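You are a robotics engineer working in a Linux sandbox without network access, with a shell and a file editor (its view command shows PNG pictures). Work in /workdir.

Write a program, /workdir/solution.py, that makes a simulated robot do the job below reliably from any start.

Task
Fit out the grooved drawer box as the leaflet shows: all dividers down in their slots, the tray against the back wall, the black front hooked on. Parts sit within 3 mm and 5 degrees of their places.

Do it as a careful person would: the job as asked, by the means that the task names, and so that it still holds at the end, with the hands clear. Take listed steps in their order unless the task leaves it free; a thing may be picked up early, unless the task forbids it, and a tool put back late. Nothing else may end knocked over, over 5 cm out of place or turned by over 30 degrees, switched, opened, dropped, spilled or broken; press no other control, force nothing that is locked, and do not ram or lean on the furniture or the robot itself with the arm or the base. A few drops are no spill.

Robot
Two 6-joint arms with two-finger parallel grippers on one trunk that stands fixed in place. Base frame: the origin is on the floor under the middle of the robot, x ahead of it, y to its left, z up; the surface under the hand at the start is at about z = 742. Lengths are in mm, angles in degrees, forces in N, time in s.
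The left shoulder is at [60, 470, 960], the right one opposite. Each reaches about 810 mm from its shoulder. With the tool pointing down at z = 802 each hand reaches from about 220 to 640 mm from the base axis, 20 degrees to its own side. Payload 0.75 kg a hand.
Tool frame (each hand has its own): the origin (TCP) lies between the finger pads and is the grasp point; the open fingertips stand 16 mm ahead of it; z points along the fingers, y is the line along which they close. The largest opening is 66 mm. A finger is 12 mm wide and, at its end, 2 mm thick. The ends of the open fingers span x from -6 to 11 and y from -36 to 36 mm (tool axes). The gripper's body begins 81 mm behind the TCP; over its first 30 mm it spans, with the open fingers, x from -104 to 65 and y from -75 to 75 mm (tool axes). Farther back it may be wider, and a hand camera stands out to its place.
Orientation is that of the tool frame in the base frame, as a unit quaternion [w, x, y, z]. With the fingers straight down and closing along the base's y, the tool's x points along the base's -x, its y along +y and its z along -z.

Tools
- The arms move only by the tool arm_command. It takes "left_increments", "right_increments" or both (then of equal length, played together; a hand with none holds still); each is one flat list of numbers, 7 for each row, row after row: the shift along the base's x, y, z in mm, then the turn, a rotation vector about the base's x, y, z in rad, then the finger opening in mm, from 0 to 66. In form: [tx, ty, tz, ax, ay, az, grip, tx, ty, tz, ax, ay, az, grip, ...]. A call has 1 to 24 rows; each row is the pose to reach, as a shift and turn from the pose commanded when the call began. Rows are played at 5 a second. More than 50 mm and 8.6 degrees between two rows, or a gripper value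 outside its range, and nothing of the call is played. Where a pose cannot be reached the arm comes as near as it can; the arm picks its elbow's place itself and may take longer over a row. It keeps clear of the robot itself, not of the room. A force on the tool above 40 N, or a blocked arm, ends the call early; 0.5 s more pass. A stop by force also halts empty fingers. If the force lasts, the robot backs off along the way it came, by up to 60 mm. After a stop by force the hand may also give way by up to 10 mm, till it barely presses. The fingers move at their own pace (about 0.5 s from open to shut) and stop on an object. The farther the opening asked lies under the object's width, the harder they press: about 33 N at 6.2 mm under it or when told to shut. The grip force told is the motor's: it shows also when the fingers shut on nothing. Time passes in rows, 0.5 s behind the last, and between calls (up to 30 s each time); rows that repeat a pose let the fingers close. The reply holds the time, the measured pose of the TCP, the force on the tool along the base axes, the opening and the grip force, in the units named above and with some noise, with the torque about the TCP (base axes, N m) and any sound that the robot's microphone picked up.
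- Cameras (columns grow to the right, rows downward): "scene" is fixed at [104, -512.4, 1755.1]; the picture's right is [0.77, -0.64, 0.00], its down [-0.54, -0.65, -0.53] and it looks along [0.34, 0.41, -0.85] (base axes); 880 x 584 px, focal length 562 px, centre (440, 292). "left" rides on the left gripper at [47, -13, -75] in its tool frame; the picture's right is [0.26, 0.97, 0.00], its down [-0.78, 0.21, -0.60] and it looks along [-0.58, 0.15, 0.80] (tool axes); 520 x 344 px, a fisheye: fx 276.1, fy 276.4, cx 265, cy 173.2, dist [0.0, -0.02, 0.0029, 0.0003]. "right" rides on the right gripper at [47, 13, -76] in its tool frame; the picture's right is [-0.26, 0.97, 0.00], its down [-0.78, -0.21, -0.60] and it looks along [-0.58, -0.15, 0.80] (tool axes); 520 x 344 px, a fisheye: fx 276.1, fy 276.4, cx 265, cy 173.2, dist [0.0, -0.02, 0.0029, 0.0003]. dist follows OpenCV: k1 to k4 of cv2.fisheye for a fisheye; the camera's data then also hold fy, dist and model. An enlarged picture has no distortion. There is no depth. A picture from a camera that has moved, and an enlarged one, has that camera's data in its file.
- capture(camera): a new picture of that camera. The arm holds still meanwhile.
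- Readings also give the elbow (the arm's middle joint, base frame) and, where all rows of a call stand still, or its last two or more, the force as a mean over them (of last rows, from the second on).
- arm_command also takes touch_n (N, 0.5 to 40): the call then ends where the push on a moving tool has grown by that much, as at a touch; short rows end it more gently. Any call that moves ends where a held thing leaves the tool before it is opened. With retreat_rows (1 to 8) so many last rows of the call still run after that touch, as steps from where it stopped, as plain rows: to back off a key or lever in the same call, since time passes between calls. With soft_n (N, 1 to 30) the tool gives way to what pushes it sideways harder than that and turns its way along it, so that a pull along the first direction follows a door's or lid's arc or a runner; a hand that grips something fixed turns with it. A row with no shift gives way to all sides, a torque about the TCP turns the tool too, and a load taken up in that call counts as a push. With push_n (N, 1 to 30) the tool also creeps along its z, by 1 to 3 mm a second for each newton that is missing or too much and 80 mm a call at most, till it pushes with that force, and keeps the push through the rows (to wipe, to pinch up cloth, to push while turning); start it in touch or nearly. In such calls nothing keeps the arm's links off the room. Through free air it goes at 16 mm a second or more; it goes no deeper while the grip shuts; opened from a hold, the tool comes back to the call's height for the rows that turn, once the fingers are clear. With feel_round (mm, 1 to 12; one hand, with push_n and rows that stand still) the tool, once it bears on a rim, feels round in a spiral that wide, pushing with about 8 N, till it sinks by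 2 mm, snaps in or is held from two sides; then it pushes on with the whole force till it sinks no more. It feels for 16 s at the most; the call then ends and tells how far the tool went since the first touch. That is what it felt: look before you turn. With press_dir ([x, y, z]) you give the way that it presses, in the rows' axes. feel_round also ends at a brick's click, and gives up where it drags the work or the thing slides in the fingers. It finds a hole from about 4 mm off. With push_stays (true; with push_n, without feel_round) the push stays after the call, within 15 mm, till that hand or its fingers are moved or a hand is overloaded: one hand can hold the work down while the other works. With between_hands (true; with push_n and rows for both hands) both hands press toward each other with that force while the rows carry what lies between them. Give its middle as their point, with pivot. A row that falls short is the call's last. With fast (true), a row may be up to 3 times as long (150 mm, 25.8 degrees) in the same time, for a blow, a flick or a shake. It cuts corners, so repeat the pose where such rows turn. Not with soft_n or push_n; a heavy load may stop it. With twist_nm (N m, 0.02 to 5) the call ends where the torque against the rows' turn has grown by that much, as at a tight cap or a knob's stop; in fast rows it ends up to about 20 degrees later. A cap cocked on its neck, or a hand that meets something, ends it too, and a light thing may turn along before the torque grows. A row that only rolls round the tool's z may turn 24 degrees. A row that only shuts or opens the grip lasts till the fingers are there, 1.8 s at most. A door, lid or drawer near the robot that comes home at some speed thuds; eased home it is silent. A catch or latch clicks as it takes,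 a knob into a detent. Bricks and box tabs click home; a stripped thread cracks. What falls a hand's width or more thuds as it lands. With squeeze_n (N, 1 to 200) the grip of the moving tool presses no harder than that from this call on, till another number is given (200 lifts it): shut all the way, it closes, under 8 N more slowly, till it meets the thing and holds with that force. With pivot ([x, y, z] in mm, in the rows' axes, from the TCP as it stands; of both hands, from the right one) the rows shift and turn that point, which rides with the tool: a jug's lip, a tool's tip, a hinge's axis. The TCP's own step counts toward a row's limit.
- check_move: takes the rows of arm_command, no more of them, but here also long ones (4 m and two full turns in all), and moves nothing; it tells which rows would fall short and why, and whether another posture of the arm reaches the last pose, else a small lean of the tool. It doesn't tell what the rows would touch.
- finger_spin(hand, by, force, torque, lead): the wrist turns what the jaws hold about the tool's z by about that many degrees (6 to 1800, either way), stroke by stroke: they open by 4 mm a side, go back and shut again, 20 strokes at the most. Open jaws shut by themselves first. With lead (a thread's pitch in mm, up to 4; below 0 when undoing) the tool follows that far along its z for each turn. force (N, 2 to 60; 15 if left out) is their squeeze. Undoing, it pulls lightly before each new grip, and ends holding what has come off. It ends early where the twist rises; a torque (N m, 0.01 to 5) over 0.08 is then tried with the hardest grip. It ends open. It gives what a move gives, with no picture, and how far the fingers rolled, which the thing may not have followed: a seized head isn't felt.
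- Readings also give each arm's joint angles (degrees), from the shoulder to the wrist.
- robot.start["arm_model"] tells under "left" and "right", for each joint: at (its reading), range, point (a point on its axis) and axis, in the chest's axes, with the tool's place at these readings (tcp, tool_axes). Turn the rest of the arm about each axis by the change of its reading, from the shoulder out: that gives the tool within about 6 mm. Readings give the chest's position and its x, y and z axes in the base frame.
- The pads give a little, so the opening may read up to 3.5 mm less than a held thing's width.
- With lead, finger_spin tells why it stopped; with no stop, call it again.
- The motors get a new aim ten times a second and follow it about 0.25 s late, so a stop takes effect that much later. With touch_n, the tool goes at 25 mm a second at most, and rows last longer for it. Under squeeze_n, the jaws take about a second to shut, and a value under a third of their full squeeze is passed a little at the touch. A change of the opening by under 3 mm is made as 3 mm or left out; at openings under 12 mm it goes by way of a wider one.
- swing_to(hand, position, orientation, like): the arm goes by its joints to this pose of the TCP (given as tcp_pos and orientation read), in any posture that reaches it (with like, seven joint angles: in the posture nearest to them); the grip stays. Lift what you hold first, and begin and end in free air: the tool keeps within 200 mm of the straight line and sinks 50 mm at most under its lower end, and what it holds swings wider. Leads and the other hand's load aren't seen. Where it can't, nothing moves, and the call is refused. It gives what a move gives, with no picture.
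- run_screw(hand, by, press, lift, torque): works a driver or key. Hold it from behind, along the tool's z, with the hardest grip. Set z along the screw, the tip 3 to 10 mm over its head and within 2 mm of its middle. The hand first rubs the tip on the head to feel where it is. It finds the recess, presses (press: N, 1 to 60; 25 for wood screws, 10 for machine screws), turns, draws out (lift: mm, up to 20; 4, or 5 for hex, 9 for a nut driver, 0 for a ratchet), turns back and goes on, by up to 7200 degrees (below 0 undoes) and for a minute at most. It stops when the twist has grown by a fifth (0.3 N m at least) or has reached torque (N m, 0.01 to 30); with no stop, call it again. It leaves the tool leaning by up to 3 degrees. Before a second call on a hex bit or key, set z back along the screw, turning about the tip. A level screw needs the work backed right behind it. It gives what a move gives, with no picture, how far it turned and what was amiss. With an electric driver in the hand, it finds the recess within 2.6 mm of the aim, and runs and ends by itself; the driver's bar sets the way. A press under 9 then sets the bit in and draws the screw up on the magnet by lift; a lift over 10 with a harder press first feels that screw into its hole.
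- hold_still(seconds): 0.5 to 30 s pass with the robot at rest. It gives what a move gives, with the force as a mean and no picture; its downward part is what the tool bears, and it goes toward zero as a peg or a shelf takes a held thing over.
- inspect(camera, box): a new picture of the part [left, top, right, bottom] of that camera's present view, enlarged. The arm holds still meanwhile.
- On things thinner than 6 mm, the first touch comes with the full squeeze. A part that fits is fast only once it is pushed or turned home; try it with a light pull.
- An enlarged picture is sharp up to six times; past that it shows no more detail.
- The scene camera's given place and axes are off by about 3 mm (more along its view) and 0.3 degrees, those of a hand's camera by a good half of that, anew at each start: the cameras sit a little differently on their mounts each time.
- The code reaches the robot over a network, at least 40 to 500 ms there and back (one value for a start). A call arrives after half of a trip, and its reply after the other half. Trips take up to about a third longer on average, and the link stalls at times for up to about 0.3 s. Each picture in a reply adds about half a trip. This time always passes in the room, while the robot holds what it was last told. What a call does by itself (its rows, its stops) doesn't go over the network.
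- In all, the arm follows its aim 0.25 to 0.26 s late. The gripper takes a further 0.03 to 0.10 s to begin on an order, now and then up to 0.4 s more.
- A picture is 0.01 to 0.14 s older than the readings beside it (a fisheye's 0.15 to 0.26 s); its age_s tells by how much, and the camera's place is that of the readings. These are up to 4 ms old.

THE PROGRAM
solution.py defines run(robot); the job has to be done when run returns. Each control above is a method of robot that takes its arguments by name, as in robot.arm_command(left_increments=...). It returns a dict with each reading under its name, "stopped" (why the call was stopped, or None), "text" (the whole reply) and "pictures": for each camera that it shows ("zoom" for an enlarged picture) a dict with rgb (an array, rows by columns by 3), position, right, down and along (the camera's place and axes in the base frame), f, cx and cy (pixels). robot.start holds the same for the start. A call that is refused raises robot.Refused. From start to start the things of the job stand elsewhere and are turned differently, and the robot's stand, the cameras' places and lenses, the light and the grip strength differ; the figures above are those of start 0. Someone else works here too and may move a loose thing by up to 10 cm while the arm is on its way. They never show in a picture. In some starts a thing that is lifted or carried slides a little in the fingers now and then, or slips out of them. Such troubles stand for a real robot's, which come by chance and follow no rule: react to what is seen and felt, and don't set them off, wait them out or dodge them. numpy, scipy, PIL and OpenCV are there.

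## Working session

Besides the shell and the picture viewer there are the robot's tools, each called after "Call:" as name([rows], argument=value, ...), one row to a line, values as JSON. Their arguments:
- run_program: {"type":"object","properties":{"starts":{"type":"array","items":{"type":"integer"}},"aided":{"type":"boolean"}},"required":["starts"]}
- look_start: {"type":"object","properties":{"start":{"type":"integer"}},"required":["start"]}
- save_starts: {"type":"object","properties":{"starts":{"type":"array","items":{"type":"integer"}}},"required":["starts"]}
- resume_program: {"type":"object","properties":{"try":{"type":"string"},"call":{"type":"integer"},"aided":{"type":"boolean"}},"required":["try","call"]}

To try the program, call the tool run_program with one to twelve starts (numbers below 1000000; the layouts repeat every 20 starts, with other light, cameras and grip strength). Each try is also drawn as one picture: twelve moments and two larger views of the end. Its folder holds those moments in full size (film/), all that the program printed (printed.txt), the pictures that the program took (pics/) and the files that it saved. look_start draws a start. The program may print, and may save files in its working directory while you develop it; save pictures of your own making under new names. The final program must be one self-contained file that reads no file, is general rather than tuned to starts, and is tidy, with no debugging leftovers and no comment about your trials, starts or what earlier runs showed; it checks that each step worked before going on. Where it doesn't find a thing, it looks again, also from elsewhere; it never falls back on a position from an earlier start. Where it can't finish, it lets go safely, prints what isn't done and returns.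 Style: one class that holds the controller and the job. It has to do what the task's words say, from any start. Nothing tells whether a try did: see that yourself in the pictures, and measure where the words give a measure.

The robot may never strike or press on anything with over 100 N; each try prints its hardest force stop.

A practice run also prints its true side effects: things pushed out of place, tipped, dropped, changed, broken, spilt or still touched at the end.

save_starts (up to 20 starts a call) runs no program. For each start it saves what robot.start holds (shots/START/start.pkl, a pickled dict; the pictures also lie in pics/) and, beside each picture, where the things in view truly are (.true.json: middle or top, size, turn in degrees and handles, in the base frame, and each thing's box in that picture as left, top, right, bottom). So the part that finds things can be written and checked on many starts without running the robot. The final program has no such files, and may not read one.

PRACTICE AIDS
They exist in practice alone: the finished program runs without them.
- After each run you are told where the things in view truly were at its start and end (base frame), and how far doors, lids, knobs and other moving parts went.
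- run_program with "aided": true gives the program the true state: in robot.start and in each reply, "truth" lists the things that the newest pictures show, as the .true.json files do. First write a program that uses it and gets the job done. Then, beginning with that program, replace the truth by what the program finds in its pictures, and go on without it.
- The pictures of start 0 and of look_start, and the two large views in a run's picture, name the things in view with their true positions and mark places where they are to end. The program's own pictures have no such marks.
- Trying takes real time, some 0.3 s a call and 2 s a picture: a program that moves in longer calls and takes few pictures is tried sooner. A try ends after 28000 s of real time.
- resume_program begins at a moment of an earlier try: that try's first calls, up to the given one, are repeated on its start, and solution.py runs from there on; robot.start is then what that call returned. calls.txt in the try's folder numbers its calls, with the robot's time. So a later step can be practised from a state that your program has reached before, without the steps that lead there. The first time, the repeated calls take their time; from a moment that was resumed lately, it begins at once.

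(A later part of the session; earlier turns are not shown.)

```bash
cd /workdir/work; cat src/7a_plan.py src/8_end.py
```

```text
    # ------------------------------------------------------------ planning

    def whim(self):
        """A random addition to a cost, so that a grip that has just failed is not chosen over and over."""
        return self.misses * self.rng.random()

    def options(self, name, hand, ignored=()):
        """The grips, with their costs, that serve both where a part is and in its seat.

        A grip is the tool's pose in the frame of the part, which may first be turned round.
        Where there is little room beside its holder, the hand comes slanted.
        """
        form, holder = PARTS[name].shape, self.frames[name].parent
        hold, around, found = form.holds, self.surroundings([name, *ignored]), []
        tools, spot, lean = grips(hold.spots, hold.side, form.height - hold.depth, range(-50, 51, 10))
        usual = (spot / hold.easy) ** 2 + (lean / (30 * DEG)) ** 2 + crowding(seat_room(name, tools))
        slants = hold.slants if holder in HOLDERS else hold.slants[:1]
        pinch = shift(0, hold.side, form.height - hold.depth / 2)
        tilts = pinch @ turn(0, slants * DEG) @ inverse(pinch)
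        for turned in [False] if form.sided else [False, True]:
            M = self.where(name) @ turn(2, np.pi * turned)
            if holder == hand:
                tools = (inverse(M) @ self.where(hand))[None]
                costs = crowding(seat_room(name, tools) + 3)[None] + 2 * turned
            elif holder not in HANDS:
                at = M @ tilts[:, None] @ tools
                costs = (usual + np.abs(slants)[:, None] / 8
                         + np.maximum(workable(hand, at), workable(hand, shift(z=50) @ at)))
                some = np.isfinite(costs)
                costs[some] += crowding(gap(carry(at[some], hand_points(hold.opening)), around).min(1))
            else:
                break
            found += [Record(cost=cost, grip=tool, slanted=tilt @ tool, start=M @ tilt @ tool,
                             turned=turned, hand=hand)
                      for cost, tilt, tool in zip(costs.min(0), tilts[costs.argmin(0)], tools)
                      if np.isfinite(cost)]
        return found

    def fitting_cost(self, name, hand, tools):
        """The cost of these grips on a part for putting it into the box where that stands."""
        at = self.where("box") @ seat_in_box(name) @ tools
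        room = gap(carry(at, hand_points(40)), self.surroundings([name, *self.assembly()])).min(1)
        above = shift(z=PARTS[name].shape.entry + 15) @ at
        return np.maximum(workable(hand, at), workable(hand, above)) + crowding(room - 6)

    def seat_costs(self, name, boxes):
        """For each pose of the box, the least cost of fitting a part, and the better hand."""
        costs = np.full((2, len(boxes)), np.inf)
        for k, hand in enumerate(HANDS):
            options = self.options(name, hand, self.assembly())
            if options:
                wrists = wrist_of(seat_in_box(name) @ np.array([option.grip for option in options]))
                level = np.float32(carry(boxes, wrists) - SHOULDER[hand])
                rise = level[..., 2] + PARTS[name].shape.entry + 15
                reach = np.hypot(np.hypot(level[..., 0], level[..., 1]), np.maximum(rise, -level[..., 2]))
                cost = stretch_cost(reach + 4) + [option.cost for option in options]
                if self.frames[name].parent not in ("box", "tray", *HANDS):
                    tips = np.array([option.start @ FINGERTIP for option in options])[:, :3, 3]
                    local = np.float32(carry(np.linalg.inv(boxes), tips))
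                    outside = np.linalg.norm(np.maximum(np.abs(local[..., :2]) - (172, 122), 0), axis=-1)
                    below = BOX.height - local[..., 2]
                    cost += np.where(below > 0, crowding(outside - 0.5 * below - 18), 0)
                costs[k] = cost.min(1)
        return costs.min(0), HANDS[costs.min(1).argmin()]

    def choose(self, name):
        """The best hand and grip for a part, with the box where it is; None if there is none."""
        seat, found = self.where("box") @ seat_in_box(name), []
        for hand in HANDS:
            options = self.options(name, hand)
            tools = np.array([option.grip for option in options]).reshape(-1, 4, 4)
            for option, cost in zip(options, self.fitting_cost(name, hand, tools)):
                roll = (joints(hand, seat @ option.grip) - joints(hand, option.start))[5]
                option.cost += cost + 0.1 * roll ** 2 + self.whim()
            found += options
        best = min(found, key=lambda option: option.cost, default=None)
        return best if best and np.isfinite(best.cost) else None

    def onward_cost(self, name, hand, tools):
        """The cost of fitting a part with these grips, or else of the further handover that they need."""
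        form = PARTS[name].shape
        turns = [tools] if form.sided else [tools, HALF_TURN @ tools]
        direct = np.min([crowding(seat_room(name, some)) + self.fitting_cost(name, hand, some)
                         for some in turns], 0)
        off_top = np.linalg.norm((tools @ FINGERTIP)[:, :3, 3] - form.height * UP, axis=1)
        return np.minimum(direct, 8 - np.minimum(off_top, 50) / 25)

    def any_grip(self, name):
        """The best hand and pinch of whatever kind for a part as it lies."""
        M, form, around, found = self.where(name), PARTS[name].shape, self.surroundings([name]), []
        for pinch, hand in product(pinches(form, (0, -25, 25)), HANDS):
            at, way = M @ pinch.grips, M[:3, :3] @ pinch.way
            costs = (pinch.costs + 3 * (1 - way[2])
                     + np.maximum(workable(hand, at), workable(hand, shift(*45 * way) @ at)))
            some = np.nonzero(np.isfinite(costs))[0] if way[2] > 0.2 else []
            if len(some):
                room = np.min([gap(carry(shift(*back * way) @ at[some], hand_points(opening)), around).min(1)
                               for back, opening in ((3, pinch.thickness + 6), (3, pinch.opening),
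                                                     (20, pinch.opening), (40, pinch.opening))], 0)
                onward = self.onward_cost(name, hand, pinch.true[some])
                costs = costs[some] + crowding(room + 1) + 0.5 * onward
                found += [Record(cost=cost + self.whim(), hand=hand, hold=pinch, grip=pinch.grips[k],
                                 true=pinch.true[k]) for k, cost in zip(some, costs) if np.isfinite(cost)]
        if not found:
            raise RuntimeError(f"no hand can get at the {name} where it lies")
        return min(found, key=lambda option: option.cost)

    def meeting(self, name, giver):
        """A pose in the air for a held part, and the pinch with which the other hand takes it there."""
        taker, form = other_hand(giver), PARTS[name].shape
        held = inverse(self.frames[name].local)
        taken = np.concatenate([blocks(solids, held) for solids in (GRIPPER, LENS, finger_solids(66))])
        poses = np.array([shift(x, y, 990) @ turn(2, yaw * DEG) @ turn(0, roll * DEG) @ turn(1, pitch * DEG)
                          @ shift(z=-form.height / 2) for x, y, yaw, roll, pitch in product(
                              (330, 400), (-60, 60), range(0, 360, 30), range(0, 360, 45), (-40, 0, 40))])
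        giving = workable(giver, poses @ held) + 2 * (1 + (poses @ held)[:, 2, 2]) ** 2
        poses, giving, options, found = poses[np.isfinite(giving)], giving[np.isfinite(giving)], [], []
        for pinch in pinches(form):
            room = gap(carry(pinch.grips, hand_points(pinch.opening)), taken).min(1)
            costs = pinch.costs + crowding(room / 2) + self.onward_cost(name, taker, pinch.grips)
            options += [(cost + self.whim(), pinch, grip) for cost, grip in zip(costs, pinch.grips)]
        for cost, pinch, grip in sorted(options, key=lambda option: option[0])[:40]:
            at, before = poses @ grip, poses @ shift(*95 * pinch.way) @ grip
            costs = (cost + giving + 2 * (1 + at[:, 2, 2]) ** 2
                     + np.maximum(workable(taker, at), workable(taker, before)))
            found += [(costs[k], poses[k], pinch, grip)
                      for k in np.argsort(costs)[:8] if np.isfinite(costs[k])]
        for _, M, pinch, grip in sorted(found, key=lambda option: option[0]):
            if (self.clearance(giver, (M @ held)[None], self.surroundings([name]))[0] > 25
                    and self.clearance(taker, (M @ grip)[None], np.concatenate([
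                        self.surroundings([name]), self.arm_solids(giver, M @ held)]), pinch.opening)[0] > 5):
                return M, pinch, grip
        raise RuntimeError(f"the {name} cannot be passed to the other hand")

    def floor_room(self, boxes, outline):
        """For each pose of the box, the gap from an outline on it to what else is on the table."""
        free = np.uint8(relief(self.surroundings(self.assembly())) == TABLE)
        distance = 2 * (cv2.distanceTransform(free, cv2.DIST_L2, 5)
                        - cv2.distanceTransform(1 - free, cv2.DIST_L2, 5))
        return np.concatenate([distance[cells_of(carry(some, outline))].min(1)
                               for some in np.array_split(boxes, 20)])

    def box_route(self, names, must_move=False):
        """Poses along which to slide the box for the coming parts; none if it stands well."""
        size = 25, 33, 72
        cells = np.indices(size).reshape(3, -1).T
        start = np.ravel_multi_index((12, 16, 0), size)
        M = self.where("box")
        boxes = turn(2, np.arctan2(M[1, 0], M[0, 0]) + cells[:, 2] * 5 * DEG)
        boxes[:, :3, 3] = np.c_[M[:2, 3] + (cells[:, :2] - (12, 16)) * 12.0, np.full(len(cells), MAT)]
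        outline = carry(inverse(M), self.outline(self.assembly()))[:, :2]
        room = self.floor_room(boxes, ring(*zip(outline.min(0), outline.max(0))))
        room = np.minimum(room, boxes[:, 0, 3] - self.nearest)
        free = room >= min(4, room[start])
        toll = 1 + (np.maximum(22 - room, 0) / 8) ** 2
        ways = []
        for step in list(product((-1, 0, 1), repeat=3))[14:]:
            to = np.ravel_multi_index((cells + step).T, size, mode=("clip", "clip", "wrap"))
            at = np.nonzero(free & free[to])[0]
            ways.append((0.05 * np.linalg.norm(step) * (toll[at] + toll[to[at]]) / 2, at, to[at]))
        weight, at, to = map(np.concatenate, zip(*ways))
        graph = coo_matrix((weight, (at, to)), shape=(len(cells),) * 2)
        effort, previous = dijkstra(graph, directed=False, indices=start, return_predecessors=True)
        ends = np.nonzero(np.isfinite(effort) & (cells[:, 2] % 2 == 0) & (cells[:, :2].sum(1) % 2 == 0))[0]
        total = effort[ends] + WORTH_A_MOVE * (ends != start) + 0.2 * toll[ends]
        total[must_move & (effort[ends] < 0.2)] = np.inf
        weight, first = 1.0, None
        for name in names:
            cost, hand = self.seat_costs(name, boxes[ends])
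            if name == "front":
                cost += crowding(self.floor_room(boxes[ends], ring((-215, -172), (-135, 135))) / 2)
            weight = 0.1 if first not in (None, hand) else weight
            total += weight * np.minimum(cost, 7) if first else cost
            first, weight = first or hand, min(weight, 0.6)
        if not np.isfinite(total.min()):
            raise RuntimeError(f"the box has no place where the {names[0]} can be put in")
        path = [ends[total.argmin()]]
        while path[-1] != start:
            path.append(previous[path[-1]])
        path = boxes[path[::-1]]
        smooth = [between(b, between(a, c, 0.5), 0.5) for a, b, c in zip(path, path[1:], path[2:])]
        return [path[0], *smooth, path[-1]] if len(path) > 1 else []

    def wall_grips(self, hand, path):
        """Pinches on the box's walls, with how many poses of a path each can follow and its cost."""
        tools, lean = [], []
        for quarter in range(4):
            spots, side = (range(-135, 136, 45), -116) if quarter % 2 == 0 else (range(-80, 81, 40), -166)
            some = grips(spots, side, 65, (-40, -20, 0, 20, 40))
            tools.extend(turn(2, quarter * np.pi / 2) @ some[0])
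            lean.extend(some[2])
        points = hand_points(BOX.holds.opening)
        inside = self.solids(self.assembly())
        shut = hand_points(16)
        around = self.surroundings(self.assembly())
        found = []
        for tool, angle in zip(tools, lean):
            along = np.array(path) @ tool
            cost = workable(hand, along)
            cost[1:][np.abs(np.diff(joints(hand, along)[:, 5])) > 1] = np.inf
            if (np.isfinite(cost[1] + workable(hand, shift(z=35) @ along[0]))
                    and gap(carry(along[0], points), inside).min() > 5
                    and gap(carry(along[0], shut), inside).min() > 0):
                cost[gap(carry(along, points), around).min(1) < 10] = np.inf
                count = np.argmin(np.r_[np.isfinite(cost), False])
                if count > 1:
                    total = 0.5 * cost[:count].max() + (angle / (35 * DEG)) ** 2 + self.whim()
                    found.append(Record(grip=tool, count=count, hand=hand, cost=total))
        return found

    def drag_grips(self, path):
        """The pinches, one for each hand if that can be, that take the box farthest along a path."""
        left, right = ([] if self.held(hand) else self.wall_grips(hand, path) for hand in HANDS)
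        pairs = []
        for a, b in product(left, right):
            apart = np.linalg.norm((a.grip - b.grip)[:2, 3])
            if apart > 150:
                count = min(a.count, b.count)
                cost = a.cost + b.cost + 250 / apart + 2 * (count < len(path)) - 0.5 * count
                pairs.append((cost, count, a, b))
        for _, count, a, b in sorted(pairs, key=lambda pair: pair[0])[:200]:
            if all(self.clearance("left", (M @ a.grip)[None], self.arm_solids("right", M @ b.grip))[0] > 35
                   for M in (path[0], path[count // 2], path[count - 1])):
                return count, [a, b]
        if not left + right:
            raise RuntimeError("no hand can take hold of the box")
        best = min(left + right, key=lambda one: one.cost - 0.5 * min(one.count, 6))
        return min(best.count, 6), [best]


    # ------------------------------------------------------------ the job

    def survey(self):
        for hand in HANDS:
            self.park(hand)
        self.find("box")
        for hand in HANDS:
            self.calibrate(hand)
            self.park(hand)
        self.find("divider rack", "front holder", "tray", "small holder")
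        self.find_leaflet()
        self.nearest = self.where("box")[0, 3] - MAT_ROOM

    def review(self):
        """Looks once more at the parts that can still be reached, and refits any that has shifted."""
        for name in "tray", "front":
            self.oversee(name, "right")
            if not self.is_seated(name):
                self.done.remove(name)
                self.place(name)

    def put_back(self, hand):
        """Sets a held part down where it came from, or else on whatever is below it, and lets go."""
        name = self.held(hand)
        frame = self.frames[name]
        home = self.where(frame.origin[0]) @ frame.origin[1] @ inverse(frame.local)
        if not (np.isfinite(workable(hand, home)) and self.travel(hand, shift(z=45) @ home)):
            points = carry(self.where(name), frame.shape.edges[:, :3])
            floor = relief(self.surroundings([name]))[cells_of(points)]
            home = shift(z=(floor - points[:, 2]).max()) @ self.where(hand)
        self.glide(hand, home, 4, learn=False)
        self.attach(name, None)
        self.withdraw(hand, min(self.arms[hand].opening + LET_GO, 66), 70 * UP)

    def work(self):
        try:
            self.survey()
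            for name in PARTS:
                self.place(name)
            self.review()
        except (RuntimeError, ValueError, self.robot.Refused) as trouble:
            print(f"Stopped: {trouble}.")
        for hand in filter(self.held, HANDS):
            with suppress(InterruptedError, self.robot.Refused):
                self.put_back(hand)
        for hand in HANDS:
            with suppress(InterruptedError, self.robot.Refused):
                self.park(hand)
        missing = [name for name in PARTS if name not in self.done]
        print("Not fitted: " + ", ".join(missing) if missing else "All parts are fitted.")


def run(robot):
    DrawerFitter(robot).work()
```

```bash
cd /workdir/work; cat src/7b_job.py
```

```text
    # ------------------------------------------------------------ taking hold

    def has_stayed(self, name, before, limit):
        change = difference(self.where(name), before)
        return np.linalg.norm(change[:3]) < limit and np.linalg.norm(change[3:]) < limit / 150

    def approach(self, hand, name, grip, hold, make_way=True):
        """Brings the open hand before a grip and looks; tells whether the thing is where it was."""
        before, names = self.where(name), self.supports(name)
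        self.jaws(hand, 66)
        back = shift(*95 * (before[:3, :3] @ hold.way - UP)) @ before @ grip
        if not self.travel(hand, raised(hand, back, 95, 594), make_way):
            self.misses += 1
            return False
        if self.look(["scene", hand + " camera"], names)[names[0]] < POOR_FIT:
            if self.frames[names[0]].parent is None:
                self.find(names[0])
            return False
        return self.has_stayed(name, before, 15)

    def take(self, hand, name, grip, hold):
        """Brings the fingers astride a wall and shuts them; tells whether they hold it."""
        before = self.where(name)
        way = before[:3, :3] @ hold.way
        lift = shift(*(hold.depth + 12) * way)
        self.jaws(hand, hold.opening)
        self.glide(hand, lift @ before @ grip, 15)
        self.look([hand + " camera"], self.supports(name))
        if self.has_stayed(name, before, 10):
            goal = self.where(name) @ grip
            self.settle(hand, lift @ goal, 2.0)
            self.glide(hand, goal, 6, learn=False)
            if abs(difference(self.where(hand), goal)[:3] @ way) < 7:
                self.settle(hand, goal, 1.2, tries=2)
            if (abs(difference(self.where(hand), goal)[:3] @ way) < 4
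                    and -3.5 < self.jaws(hand, 0) - hold.thickness < 3):
                return True
            self.misses += 1
        self.withdraw(hand, hold.opening, 45 * way)
        return False

    def grasp(self, hand, name, grip, hold, true=None):
        """Takes hold of a part, which goes with the hand from then on and comes to lie true in it."""
        if not (self.approach(hand, name, grip, hold) and self.take(hand, name, grip, hold)):
            return False
        frame, true = self.frames[name], grip if true is None else true
        if frame.parent not in HANDS and not self.fallen:
            frame.origin = frame.parent, frame.local
        off = (inverse(self.where(name) @ grip) @ self.where(hand))[:3, 3] * [1, 0, 1]
        self.add(name, hand, inverse(true @ shift(*off)), np.zeros((6, 6)))
        self.loosen(name, GRIPPED * (4 if self.fallen else 1))
        return True

    def withdraw(self, hand, opening, way):
        self.jaws(hand, opening)
        self.glide(hand, shift(*way) @ self.where(hand), 10, learn=False)

    def drag(self, path):
        """Slides the box along as much of a path as one hold on its walls allows."""
        count, pinches = self.drag_grips(path)
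        hands = [pinch.hand for pinch in pinches]
        if not all(self.approach(pinch.hand, "box", pinch.grip, BOX.holds, pinch is pinches[0])
                   for pinch in pinches):
            return
        if all(self.take(pinch.hand, "box", pinch.grip, BOX.holds) for pinch in pinches):
            grip = {hand: inverse(self.where("box")) @ self.where(hand) for hand in hands}
            path = [self.where("box"), *path[1:count]]
            poses = np.array([between(a, b, share) for a, b in zip(path, path[1:]) for share in (0.5, 1)])
            self.follow({hand: self.aim(hand, shift(z=-1) @ poses @ grip[hand]) for hand in hands},
                        learn=False)
            M = between(*[self.where(hand) @ inverse(grip[hand]) for hand in (hands[0], hands[-1])], 0.5)
            self.add("box", None, shift(*M[:2, 3], MAT) @ turn(2, np.arctan2(M[1, 0], M[0, 0])), STANDING)
        holding = [hand for hand in hands if self.arms[hand].grip == 0]
        for hand in holding:
            self.jaws(hand, BOX.holds.opening)
        for hand in holding:
            self.withdraw(hand, BOX.holds.opening, 60 * UP)
        self.jaws(hands[0], 66)
        if self.look(["scene", hands[0] + " camera"], ["box"])["box"] < POOR_FIT:
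            self.find("box")

    def shift_box(self, name):
        """Slides the box till this part, and the next ones if possible, can be put in."""
        coming = [name] + [part for part in PARTS if part != name and part not in self.done]
        for attempt in range(7):
            reachable = self.choose(name) is not None
            path = self.box_route(coming, must_move=not reachable)
            if not path or reachable and attempt > 2:
                return
            self.drag(path)

    def pick(self, name):
        """Readies the box for a part, takes hold of that and lifts it; gives the hand, or None."""
        in_seat = self.frames[name].parent == PARTS[name].host
        if not (self.fallen or in_seat and self.choose(name)):
            self.shift_box(name)
        option = self.choose(name)
        if option:
            if option.turned:
                self.turn_round(name)
            taken = self.grasp(option.hand, name, option.slanted, PARTS[name].shape.holds, option.grip)
        elif self.fallen:
            option = self.any_grip(name)
            taken = self.grasp(option.hand, name, option.grip, option.hold, option.true)
        if not option or not taken:
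            return None
        if self.fallen or np.abs(self.ends(name)[:, :2]).max() > 25:
            self.glide(option.hand, shift(z=60) @ self.where(option.hand))
        return option.hand

    def hand_over(self, name, giver):
        """Passes a held part to the other hand; gives the hand that holds it afterwards."""
        taker = other_hand(giver)
        self.travel(giver, self.meeting(name, giver)[0] @ inverse(self.frames[name].local))
        self.oversee(name, giver)
        M, pinch, grip = self.meeting(name, giver)
        self.travel(giver, M @ inverse(self.frames[name].local))
        opening = min(self.arms[giver].opening + STRADDLE, 66)
        if not self.grasp(taker, name, grip, pinch):
            return giver
        self.withdraw(giver, opening, -70 * self.where(giver)[:3, 2])
        return taker

    def regrip(self, name, hand):
        """Passes a held part from hand to hand, or slides the box, till the part can be put in."""
        for _ in range(6):
            option = self.choose(name)
            if option:
                if option.turned:
                    self.turn_round(name)
                return hand
            if self.options(name, hand) and not self.fallen:
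                self.park(hand)
                self.shift_box(name)
            else:
                hand = self.hand_over(name, hand)
        raise RuntimeError(f"the {name} cannot be held so that it goes in")

    # ------------------------------------------------------------ fitting

    def offsets(self, name, points):
        """How far points of a part are from their seats: along, across and above."""
        plan = PARTS[name]
        return carry(inverse(self.where(plan.host) @ plan.seat) @ self.where(name), points) - points

    def ends(self, name):
        return self.offsets(name, PARTS[name].shape.tips)

    def levers(self, name, points):
        """How much each unknown adds to these offsets."""
        (M, J), K = self.locate(name), self.locate(PARTS[name].host)[1]
        return np.concatenate([(adjoint(inverse(M @ shift(*point))) @ (J - K))[:3] for point in points])

    def confine(self, name):
        """A part that is well down in its slots is off by no more than their play."""
        form, off = PARTS[name].shape, self.ends(name)
        top = off[:, 2].max()
        if top > form.snug or np.abs(off[:, :2]).max() > 8:
            return
        points = np.array([*form.tips, min(form.entry - top, form.height) * UP])
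        G, bound = self.levers(name, points), np.zeros(9, bool)
        for _ in range(3):
            off = self.offsets(name, points)
            excess = (off - np.clip(off, *SLOT_LIMITS)).ravel()
            bound |= excess != 0
            link = self.cov @ G[bound].T
            self.correct(-link @ np.linalg.solve(G[bound] @ link + 0.01 * np.eye(bound.sum()), excess[bound]))
        for row, play in zip(G, np.tile(SLOT_LIMITS[1], 3)):
            link = self.cov @ row
            self.cov -= np.outer(link, link) * max(row @ link - (0.7 * play) ** 2, 0) / (row @ link) ** 2

    def is_seated(self, name):
        off = self.ends(name)
        at_back_wall = name != "tray" or off[:, 1].min() > -1.3
        return off[:, 2].max() < 2 and np.linalg.norm(off.mean(0)) < 2.4 and at_back_wall

    def blur(self, name):
        """How unsure the offsets of a part's tips are."""
        G = self.levers(name, PARTS[name].shape.tips)
        return np.sqrt(np.diag(G @ self.cov @ G.T).max())

    def observe(self, name, hand, touched=False):
        """Looks closely at a part and at what it goes into, and tells whether both were made out.

        A touch may have shifted either.
        """
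        names = [*self.supports(PARTS[name].host), name]
        cameras = [other_hand(hand) + " camera", "scene"]
        self.loosen(name, TOUCHED if touched else CARRIED)
        for host in names[:-1] if touched else ():
            self.loosen(host, NUDGED)
        scores = self.look_closely(cameras, names)
        if scores["box"] < SURE_FIT or scores[name] < POOR_FIT:
            scores = self.look(cameras, names)
        if scores["box"] < POOR_FIT:
            self.find("box")
        return min(scores["box"], scores[name]) > POOR_FIT

    def oversee(self, name, hand, elsewhere=False):
        """Has the free hand take up a good viewpoint and look; tries others if the part is not made out."""
        for attempt in range(3):
            self.watch(other_hand(hand), name, elsewhere or attempt > 0)
            self.look([other_hand(hand) + " camera"], ["box", name])
            if self.observe(name, hand):
                return True
        return False

    def carrying(self, name, height, aside=(0.0, 0.0)):
        """The tool's pose that puts a held part so far above and beside its seat."""
        plan = PARTS[name]
        return self.where(plan.host) @ plan.seat @ shift(*aside, height) @ inverse(self.frames[name].local)

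    def hover(self, name, hand, aside):
        """Brings a held part level and close over the rim, by sight."""
        rim = PARTS[name].shape.entry
        for attempt in range(6):
            off = self.ends(name) - [*aside, rim]
            low = off[:, 2].min()
            if low > 2 and np.abs(off[:, :2]).max() < 2.5 + attempt / 2 and off[:, 2].max() < 14:
                return
            if low < 2:
                self.glide(hand, shift(z=11 - low) @ self.where(hand), 5)
            self.glide(hand, self.carrying(name, rim + 10, aside))
            self.observe(name, hand, touched=low < 2)

    def pass_level(self, name, hand, level, aside):
        """Runs up to a height till the readings show the part true over its slots, then goes on down."""
        def path(heights):
            return {hand: self.aim(hand, np.array([self.carrying(name, level + h, aside) for h in heights]))}

        for attempt in range(10):
            self.arms[hand].onward = None
            if not self.follow(path([9, 12, 12, 9, 6.5, 4]), pause=False):
                return
            miss = np.abs(self.ends(name)[:, :2] - aside).max(0)
            if (miss < np.multiply((0.4, 0.8), 1 + attempt / 8)).all():
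                break
        self.follow(path([1.5, -1, -3.5, -6, -8]), learn=False)

    def lower(self, name, hand, aside):
        """Takes a held part down to its seat, step by step.

        An end that lags rubs or rests on something: the part is then levelled, led a little farther
        from that end's wall, and run up to that height again.
        """
        rim, lean, setbacks, before = PARTS[name].shape.entry, 0.0, 0, np.inf
        while setbacks < 8:
            heights = self.ends(name)[:, 2]
            top, lag = heights.max(), heights[1] - heights[0]
            if top < min(2 + 0.5 * setbacks, 3.5):
                return True
            if top < min(rim - 3, before - 2) and abs(lag) < 3.5:
                step = 7 if top > rim - 7 else 16
                self.glide(hand, self.carrying(name, top - step if top > step + 3 else -2, (lean, aside)),
                           3, learn=False)
            else:
                if top < rim + 2:
                    setbacks += 1
                    lean = (np.clip(lean - 0.4 * np.sign(lag), -1.2, 1.2) if abs(lag) > 2
                            else (0, 0, 0.5, -0.5)[setbacks % 4])
                    self.glide(hand, self.carrying(name, top + 2, (lean, aside)), 3, learn=False)
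                    if top > rim - 6 or setbacks % 2 == 0:
                        self.oversee(name, hand, elsewhere=True)
                        top = self.ends(name)[:, 2].max()
                        self.glide(hand, self.carrying(name, top, (lean, aside)), 3, learn=False)
                elif np.isfinite(before):
                    setbacks += 1
                if top > rim - 6:
                    top = rim
                    self.hover(name, hand, (lean, aside))
                self.pass_level(name, hand, top, (lean, aside))
            before = top
            self.observe(name, hand, touched=True)
            if self.blur(name) > 1.4:
                self.oversee(name, hand, elsewhere=True)
        return False

    def insert(self, name, hand):
        """Carries a part over its seat, unless it is there, puts it in and lets go."""
        plan = PARTS[name]
        form = plan.shape
        aside = -5.0 if name == "tray" else 0.0
        if np.abs(self.ends(name)[:, :2]).max() > 25 or self.ends(name)[:, 2].max() > form.entry + 40:
            self.travel(hand, self.carrying(name, form.entry + 30, (0, -12 if name == "front" else aside)))
        if not self.oversee(name, hand):
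            raise RuntimeError(f"the {name} cannot be made out in the hand")
        if self.ends(name)[:, 2].min() > form.entry:
            self.hover(name, hand, (0, aside))
            if self.blur(name) > 0.7:
                self.oversee(name, hand, elsewhere=True)
        if not self.lower(name, hand, aside) and self.ends(name)[:, 2].max() > form.entry - 8:
            return
        if name == "tray":
            self.glide(hand, self.carrying(name, 0, (0, 3)), 3, learn=False)
            self.observe(name, hand, touched=True)
        self.attach(name, plan.host)
        self.withdraw(hand, form.holds.thickness + LET_GO, 70 * UP)
        if not (self.observe(name, hand, touched=True) and self.is_seated(name)):
            self.oversee(name, hand, elsewhere=True)

    def place(self, name):
        """Fetches a part and fits it, till it is seen to sit in its place."""
        self.misses, self.fallen = 0, False
        for attempt in range(12):
            try:
                hand = self.frames[name].parent
                if hand not in HANDS:
                    if self.misses and attempt % 2 == 0:
                        self.seek(name)
                    hand = self.pick(name)
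                if hand:
                    self.insert(name, self.regrip(name, hand))
            except InterruptedError as slip:
                print(f"The {name} slipped out of the fingers.")
                self.withdraw(*slip.args, PARTS[name].shape.holds.thickness + LET_GO, 70 * UP)
                self.seek(name)
            if self.frames[name].parent == PARTS[name].host and self.is_seated(name):
                self.done.append(name)
                return
        raise RuntimeError(f"the {name} did not go in")
```

```bash
cd /workdir/work; cat src/6_look.py
```

```text
    # ------------------------------------------------------------ looking

    def photograph(self, camera, points):
        """An enlarged view of these points, or None where the camera does not face them."""
        lens = self.lenses[camera]
        M, J = self.locate(camera)
        size = np.array(lens["rgb"].shape[1::-1])
        u = lens_pixels(lens, carry(inverse(M), points))
        margin = 5 + 2 * lens["f"] * np.sqrt(np.trace(J[3:] @ self.cov @ J[3:].T) / 3)
        middle, half = (u.max(0) + u.min(0)) / 2, np.maximum(np.ptp(u, axis=0) / 2 + margin, size / 12)
        low, high = np.clip(middle - half, 0, size), np.clip(middle + half, 0, size)
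        if (high - low).min() < 25:
            return None
        hand = camera.split()[0]
        picture = self.robot.inspect(camera=hand, box=[int(v) for v in (*low, *high)])["pictures"]["zoom"]
        return make_view(camera, picture, M)

    def screens(self, camera, without=()):
        """The blocks that may hide something from a camera."""
        return np.concatenate([self.solids(self.things(without), 0.3)] + [
            self.arm_solids(hand, grow=4, lens=not camera.startswith(hand)) for hand in HANDS])

    def sees(self, camera, eye, points, screens):
        """Which points a camera at this pose has in its frame and not behind these blocks."""
        free = in_frame(self.lenses[camera], carry(inverse(eye), points))
        for some in np.array_split(np.nonzero(free)[0], 1 + free.sum() // 1000):
            free[some] = ~hidden(eye[:3, 3], points[some], screens)
        return free

    def shown(self, view, points, sought=()):
        """Which of a fine grid of points the view shows, free of the arms and of known things."""
        coarse = points[::3, ::3]
        screens = self.screens(view.camera, sought)
        screens[:, :, 4] += 4
        free = (self.sees(view.camera, view.pose, coarse.reshape(-1, 3), screens).reshape(coarse.shape[:2])
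                & in_picture(view, pixels(view, coarse), 2))
        return free.repeat(3, 0).repeat(3, 1)[:points.shape[0], :points.shape[1]]

    def visible(self, camera, eye, name, moved=np.eye(4), screens=None):
        """The edge samples of a thing that a camera at this pose would see, were it so moved."""
        members = self.members(name)
        edges = np.concatenate([carry_edges(self.where(part), self.frames[part].shape.edges)
                                for part in members])
        edges = edges[in_frame(self.lenses[camera], carry(inverse(eye) @ moved, edges[:, :3]))]
        unmoved = carry(inverse(moved), eye[None, :3, 3])[0]
        edges = edges[~hidden(unmoved, edges[:, :3], self.solids(members, -0.15))]
        screens = self.screens(camera, members) if screens is None else screens
        edges = edges[~hidden(eye[:3, 3], carry(moved, edges[:, :3]), screens)]
        across = 0.4 * edge_slopes(unmoved, edges, 0)[:, :3]
        behind = edges[:, :3] + 9 * unit(edges[:, :3] - unmoved)
        crease = np.logical_and(*(hidden(unmoved, behind + side * across, self.solids(members))
                                  for side in (1, -1)))
        edges[crease, 6] *= 0.4
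        return edges

    def relation(self, view, name):
        """A thing's pose, and the twist about it that each unknown gives it against the camera."""
        (view.pose, K), (M, J) = self.locate(view.camera), self.locate(name)
        return M, adjoint(shift(*-M[:3, 3])) @ (J - K)

    def sights(self, views, name, moved=np.eye(4)):
        """The views that would show enough of a thing so moved, each with the edges that it shows."""
        found = []
        for view in views:
            view.pose = self.where(view.camera)
            edges = self.visible(view.camera, view.pose, name, moved)
            edges = edges[in_picture(view, pixels(view, carry(moved, edges[:, :3])), 3)]
            if len(edges) >= 4:
                found.append((view, edges))
        return found if sum(len(edges) for _, edges in found) >= 10 else []

    def match(self, views, name, suspect=None, doubt=None):
        """Where these views show a thing, with some more doubt on a frame; None if too little shows."""
        sights = self.sights(views, name)
        if not sights:
            return None
        M, G = self.relation(sights[0][0], name)
        prior = G @ self.cov @ G.T
        if suspect:
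            H = G[:, self.frames[suspect].at]
            prior += H @ self.about_grip(suspect, doubt) @ H.T
        twist = rough_fit(sights, M[:3, 3], prior, self.rng)
        sights = self.sights(views, name, motion(twist, M[:3, 3]))
        return fine_fit(sights, M[:3, 3], prior, twist) if sights else None

    def accept(self, name, found):
        view = found.views[0]
        M, G = self.relation(view, name)
        seen = inverse(view.pose) @ motion(found.twist, M[:3, 3]) @ M
        for _ in range(3):
            link = self.cov @ G.T
            self.correct(link @ np.linalg.solve(G @ link, difference(view.pose @ seen, M)))
            M, G = self.relation(view, name)
        trust = np.clip((found.score - POOR_FIT) / (SURE_FIT - POOR_FIT), 0.1, 1) ** 3
        for view, information in zip(found.views, trust * np.array(found.information)):
            G = self.relation(view, name)[1]
            link = self.cov @ G.T
            self.cov -= link @ np.linalg.solve(np.eye(6) + information @ G @ link, information) @ link.T
        self.cov = (self.cov + self.cov.T) / 2
        if name in PARTS:
            self.confine(name)
        if self.is_doubtful(name):
            self.weigh_side(found.views, name)

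    def weigh_side(self, views, name):
        """Gathers evidence on which way round a nearly symmetric thing stands."""
        M, frame = self.where(name), self.frames[name]
        for sign, moved in (1, np.eye(4)), (-1, M @ HALF_TURN @ inverse(M)):
            for view, edges in self.sights(views, name, moved):
                frame.side += sign * (edge_offsets(view, carry_edges(moved, edges), 1.2)[1] - 0.4).sum()
        if frame.side < 0:
            self.turn_round(name)

    def fit(self, views, name, in_place=False):
        """Takes in what views show of a thing; gives the fit's score, or 0 if it is hidden.

        A poor fit is tried again, on the thought that the thing has moved or that the arm is misread.
        """
        found = self.match(views, name)
        if found is None:
            return 0
        parent, camera, suspects = self.frames[name].parent, views[0].camera, []
        if parent in HANDS or found.score < SURE_FIT and not in_place:
            suspects.append((name, ALONG if parent in HOLDERS else SLID if parent else MOVED, 0.06))
        if parent is None and found.score < SURE_FIT and camera != "scene":
            suspects.append((camera.split()[0] + " joints", JOINT_ERRORS / 2, 0.12))
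        best, blame = found.score, None
        for suspect, doubt, margin in suspects:
            other = self.match(views, name, suspect, doubt)
            if other and other.count > 0.7 * found.count:
                worth = other.score - 0.01 * other.surprise - margin
                if worth > max(best, POOR_FIT):
                    best, blame = worth, (other, suspect, doubt)
        if blame:
            found = blame[0]
            self.loosen(*blame[1:])
        if found.score > POOR_FIT:
            self.accept(name, found)
        return found.score

    def look(self, cameras, names):
        """Looks at things with these cameras; gives each thing's best score."""
        return self.study([self.photograph(camera, self.outline(names)) for camera in cameras], names)

    def look_closely(self, cameras, names):
        """The same, with pictures of just the ends of the last thing, where they show."""
        M, views = self.where(names[-1]), []
        for camera in cameras:
            seen = carry(inverse(M), self.visible(camera, self.where(camera), names[-1])[:, :3])
            regions = [region for region in end_regions(self.frames[names[-1]].shape)
                       if ((seen[:, 0] > region[0, 0]) & (seen[:, 0] < region[-1, 0])).sum() >= 5]
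            if regions and camera == "scene":
                regions = [np.concatenate(regions)]
            views += [self.photograph(camera, carry(M, region)) for region in regions]
        return self.study(views, names)

    def study(self, views, names):
        """Fits the first thing camera by camera, which places them, and the others in all views at once."""
        self.rest()
        views, best = list(filter(None, views)), 0
        for camera in "scene", "left camera", "right camera":
            some = [view for view in views if view.camera == camera]
            best = max(best, self.fit(some, names[0], in_place=best > SURE_FIT + 0.1))
        return {names[0]: best, **{name: self.fit(views, name) for name in names[1:]}}

    def is_doubtful(self, name):
        frame = self.frames[name]
        return frame.shape.sided and frame.side < 25 and not self.holds_parts(name)

    def holds_parts(self, name):
        return any(frame.parent == name for frame in self.frames.values())

    def outlooks(self, hand, target, distances=(330, 420)):
        """Tool poses, within reach and clear of everything, from which the camera faces a point."""
        mount = inverse(self.frames[hand + " camera"].local)
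        tools = np.array([
            shift(*target) @ turn(2, around * DEG) @ turn(1, (180 - lean) * DEG) @ shift(z=-distance)
            @ turn(2, roll * DEG) @ turn(0, -14 * DEG) @ mount
            for around, lean, distance, roll in product(
                range(0, 360, 30), (12, 26, 38, 50), distances, range(0, 360, 60))])
        q = joints(hand, tools)
        near = np.linalg.norm(wrist_of(tools) - SHOULDER[hand], axis=1) < 585
        tools = tools[near & (q > LOWEST + 0.1).all(1) & (q < HIGHEST - 0.1).all(1)]
        tools = tools[self.rng.permutation(len(tools))[:150]]
        return tools[self.clearance(hand, tools, self.obstacles(hand), 66) > 50] if len(tools) else tools

    def watch(self, hand, name, elsewhere=False):
        """Moves an empty hand to where its camera, with the scene's, tells best how a part sits.

        A held part is to be seen both where it is and down in its seat.
        """
        self.jaws(hand, 66)
        camera, M, host = hand + " camera", self.where(name), PARTS[name].host
        ends = carry(M, PARTS[name].shape.tips) - M[:3, 3]
        lever = np.concatenate([adjoint(shift(*-end))[:3] for end in ends])
        loose = np.linalg.inv(spread(3, 3, 3, 2, 2, 2))
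        mount, scene, other = self.frames[camera].local, self.where("scene"), other_hand(hand)
        moves = [(1.0, np.eye(4))]
        if self.held(other) == name:
            moves.append((0.5, self.where(host) @ PARTS[name].seat @ inverse(M)))
        stages = [(weight, [(thing, moved if thing == name else np.eye(4), np.concatenate([
            self.solids(self.things([thing, name]), 0.3),
            self.arm_solids(other, moved @ self.where(other), 6)])) for thing in (name, host)])
            for weight, moved in moves]

        def information(source, eye, tool, things):
            own = self.arm_solids(hand, tool, 8, lens=source == "scene")
            total = np.zeros((6, 6))
            for thing, moved, screens in things:
                edges = self.visible(source, eye, thing, moved, np.concatenate([screens, own]))
                slopes = edge_slopes(carry(inverse(moved), eye[None, :3, 3])[0], edges, M[:3, 3])
                total += np.linalg.inv((slopes.T * edges[:, 6] * 4) @ slopes + 0.1 * loose)
            return np.linalg.inv(total)

        here, ranked = self.where(hand), []
        earlier = information(camera, here @ mount, here, stages[0][1]) if elsewhere else 0
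        tools = list(self.outlooks(hand, M[:3, 3])[:50])
        if not elsewhere and self.clearance(hand, here[None], self.obstacles(hand))[0] > 35:
            tools.append(here)
        for tool in tools:
            away = np.abs(joints(hand, tool) - joints(hand, here)).max()
            facing = abs(unit((tool @ mount - M)[:3, 3]) @ M[:3, 1])
            cost = 0.1 * away + 0.2 * (away > 0) + 3 * max(0, 1 - facing / 0.35)
            for weight, things in stages:
                known = (loose + information(camera, tool @ mount, tool, things)
                         + 0.6 * information("scene", scene, tool, things) + (weight == 1) * earlier)
                cost += weight * np.log(np.trace(lever @ np.linalg.solve(known, lever.T)))
            if not elsewhere or away > 0.3:
                ranked.append((cost, tool))
        for _, tool in sorted(ranked, key=lambda option: option[0])[:8]:
            if tool is here or self.route(hand, tool)[0] < 10 and self.travel(hand, tool, make_way=False):
                return

    def spot(self, view, name, area, least):
        """Searches what a view shows of some points on the table for a standing thing."""
        low, high = area[:, :2].min(0) - 10, area[:, :2].max(0) + 10
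        before = self.where(name)
        sought = self.assembly(name)
        view.pose = self.where(view.camera)
        points, rgb = plan_view(view, TABLE, low - 100, high + 100, 6.0)
        free = self.shown(view, points, sought)
        if free.sum() < 300:
            return False
        view.table = np.median(tones(rgb)[free], 0)
        pieces = [(self.frames[part].shape, inverse(before) @ self.where(part))
                  for part in self.members(name)]
        others = self.solids(self.things(sought))
        for score, M in sightings(view, pieces, MAT if name == "box" else TABLE, low, high,
                                  lambda points: self.shown(view, points, sought)):
            if M[:2, 0] @ before[:2, 0] < 0:
                M = M @ HALF_TURN
            if (score > 0.8 and gap(M[:3, 3] + [[0, 0, 15]], others)[0] > 22
                    and self.confirm(view.camera, name, M, before[2, 3] < 0, least)):
                return True
        self.add(name, None, before, STANDING)
        return False

    def confirm(self, camera, name, M, either_way, least):
        """Takes a close look at a sighting and keeps it if its score is at least so high."""
        self.add(name, None, M, STANDING)
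        view = self.photograph(camera, self.outline([name]))
        fits = []
        for place in (M, M @ HALF_TURN)[:1 + (either_way and name in HOLDERS)] if view else ():
            self.add(name, None, place, STANDING)
            found = self.match([view], name)
            if found and found.score > least and found.count >= 25:
                fits.append((found, place))
        if fits:
            found, place = max(fits, key=lambda fit: fit[0].score)
            self.add(name, None, place, STANDING)
            self.accept(name, found)
        return bool(fits)

    def scout(self, hands, points, need):
        """Takes an empty hand to where its camera shows most of what is needed; gives that camera."""
        options = []
        for hand in (hand for hand in hands if not self.held(hand)):
            self.jaws(hand, 66)
            camera, things = hand + " camera", self.solids(self.things(), 10)
            for target in points[self.rng.choice(len(points), 3, p=need / need.sum())]:
                tools = self.outlooks(hand, target, (430, 520))
                for tool in tools[tools[:, 2, 3] > 1040][:20]:
                    eye = tool @ self.frames[camera].local
                    free = self.sees(camera, eye, points, np.concatenate(
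                        [things, self.arm_solids(hand, tool, 12, lens=False)]))
                    way = unit(eye[:3, 3] - points)
                    options.append((free * need @ (way[:, 2] * (way @ eye[:3, 2])) ** 2, hand, tool))
        for _, hand, tool in sorted(options, key=lambda option: -option[0])[:8]:
            if self.route(hand, tool)[0] < 10 and self.travel(hand, tool):
                return hand + " camera"
        return "scene"

    def calibrate(self, hand):
        """Learns how far an arm's readings are off, by looking at the box from two places."""
        points, good = self.outline(["box"]), 0
        for _ in range(6):
            view = self.photograph(self.scout([hand], points, np.ones(len(points))), points)
            self.rest()
            if view and self.fit([view], "box", in_place=True) > SURE_FIT:
                good += 1
            else:
                self.look(["scene"], ["box"])
            if good == 2:
                return

    def find(self, *names):
        """Searches for standing things with the scene camera, then with the hands' cameras
        wherever few pictures have reached; first of all near the place where one stood."""
        missing, seen = list(names), np.zeros(len(SEARCH_GRID))
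        last = self.where(names[0])[:3, 3]
        for attempt in range(14):
            near = (np.abs(SEARCH_GRID - last).max(1) < 130) | (last[2] < 0) | (attempt > 4)
            points = SEARCH_GRID[near]
            camera = self.scout(HANDS, points, 0.3 ** seen[near]) if attempt % 5 else "scene"
            sought = [part for name in missing for part in self.assembly(name)]
            screens = self.screens(camera, sought)
            screens[:, :, 4] += 12
            free = self.sees(camera, self.where(camera), points, screens)
            seen[near] += free
            view = self.photograph(camera, points[free]) if free.sum() > 10 else None
            missing = [name for name in missing
                       if not (view and self.spot(view, name, points[free], 0.66 - 0.013 * attempt))]
            if not missing:
                return
        raise RuntimeError(f"the {missing[0]} was not found")

    def resting_poses(self, name, last, scatter, count=4000):
        """Random poses in which a part that fell from a pose could have come to rest."""
        form, rng = PARTS[name].shape, self.rng
        floor = cv2.dilate(relief(self.solids(self.things([name]))), np.ones((3, 3)))
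        middle = shift(z=form.height / 2)
        points = carry(inverse(middle), form.edges[::1 + len(form.edges) // 150, :3])
        spots = (last @ middle)[:2, 3] + rng.normal(0, scatter, (count, 2)) * rng.random((count, 1))
        heading = turn(2, np.arctan2(last[1, 0], last[0, 0])
                       + rng.normal(0, scatter / 130, count) * rng.random(count))
        heading[:, :2, 3] = spots
        roll = turn(0, np.where(rng.random(count) < 0.6, rng.integers(-1, 2, count) * np.pi / 2,
                                rng.uniform(-2, 2, count)))
        pitch, height = np.zeros(count), np.full(count, np.inf)
        for step in 0, 15, 15, 10, 7, 5, 3, 2, 1:
            trial = pitch + rng.normal(0, step * DEG, count)
            at = carry(heading @ turn(1, trial) @ roll, points)
            z = (floor[cells_of(at)] - at[..., 2]).max(1)
            pitch, height = np.where(z < height, trial, pitch), np.minimum(z, height)
        heading[:, 2, 3] = height
        return heading @ turn(1, pitch) @ roll @ inverse(middle)

    def seek(self, name):
        """Finds a part that may have fallen: where it was taken from, in its seat, or lying about."""
        plan, frame, last = PARTS[name], self.frames[name], self.where(name)
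        form = plan.shape
        upside_down = shift(z=form.height) @ turn(0, np.pi)
        for attempt in range(4):
            self.add(name, None, NOT_FOUND, STANDING)
            poses = self.resting_poses(name, last, 35 + 25 * attempt)
            area = carry(poses[:60], corners(form.solids[:1])).reshape(-1, 3)
            cameras = {"scene", *(self.scout([hand], area, np.ones(len(area))) for hand in HANDS)}
            views = list(filter(None, [self.photograph(camera, area) for camera in sorted(cameras)]))
            for thing in "box", *(holder for holder in HOLDERS if self.members(holder)):
                self.study(views, [thing])
            others = self.solids(self.things([name]))
            guesses = [(*frame.origin, ALONG if frame.origin[0] else STANDING, 0.05),
                       (plan.host, plan.seat, TOUCHED + PLAY, 0.05)]
            for some in np.array_split(poses, 5):
                local = inverse(self.where("box")) @ likeliest(views, form, some, self.rng)
                guesses += [("box", local, FALLEN, 0), ("box", local @ upside_down, FALLEN, 0)]
            fits = []
            for parent, local, doubt, bonus in guesses:
                self.add(name, parent, local, doubt)
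                found, M = self.match(views, name), self.where(name)
                if found and found.score + bonus > SURE_FIT:
                    edges = carry(motion(found.twist, M[:3, 3]) @ M, form.edges[:, :3])
                    if bonus or np.mean(gap(edges, others) < 1) < 0.4:
                        fits.append(((found.score + bonus - 0.4) * found.count ** 0.3,
                                     found, parent, local, doubt, bonus))
            if fits:
                _, found, parent, local, doubt, bonus = max(fits, key=lambda fit: fit[0])
                self.add(name, parent, local, doubt)
                frame.side, self.fallen = 0.0, not bonus
                self.accept(name, found)
                return
        raise RuntimeError(f"the {name} fell and was not found again")

    def find_leaflet(self):
        """Finds the foot of the standing leaflet and counts it among the fixtures."""
        x, y = self.where("box")[:2, 3]
        low, high = (220, y - 450), (900, y + 450)
        view = self.photograph("scene", np.array(list(product(*zip(low, high), [TABLE]))))
        points, rgb = plan_view(view, TABLE, low, high, 4.0)
        free, tone = self.shown(view, points), tones(rgb)
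        light, red, yellow = np.moveaxis(tone - np.median(tone[free & (points[..., 0] < 650)], 0), -1, 0)
        paper = points[largest(free & (light > 0.15) & (red < -0.08) & (yellow < -0.11)
                               & (points[..., 0] > x + 100))]
        foot = shift(self.outline(["box"])[:, 0].max() + 30, y, TABLE)
        width = -300, 300
        if len(paper) > 300:
            lines = []
            for yaw in np.arange(-20, 21) * DEG:
                local = carry(turn(2, -yaw), paper)
                first = np.percentile(local[:, 0], 0.3)
                lines.append((local[local[:, 0] < first + 10, 1], turn(2, yaw) @ shift(first - 3, 0, TABLE)))
            along, foot = max(lines, key=lambda line: len(line[0]))
            width = min(along.min(), along.max() - 430), max(along.max(), along.min() + 430)
        self.fixtures = np.concatenate([self.fixtures, blocks(
            cuboids([[0, 200, *width, 0, 130], [45, 200, *width, 130, 270]]), foot)])
```

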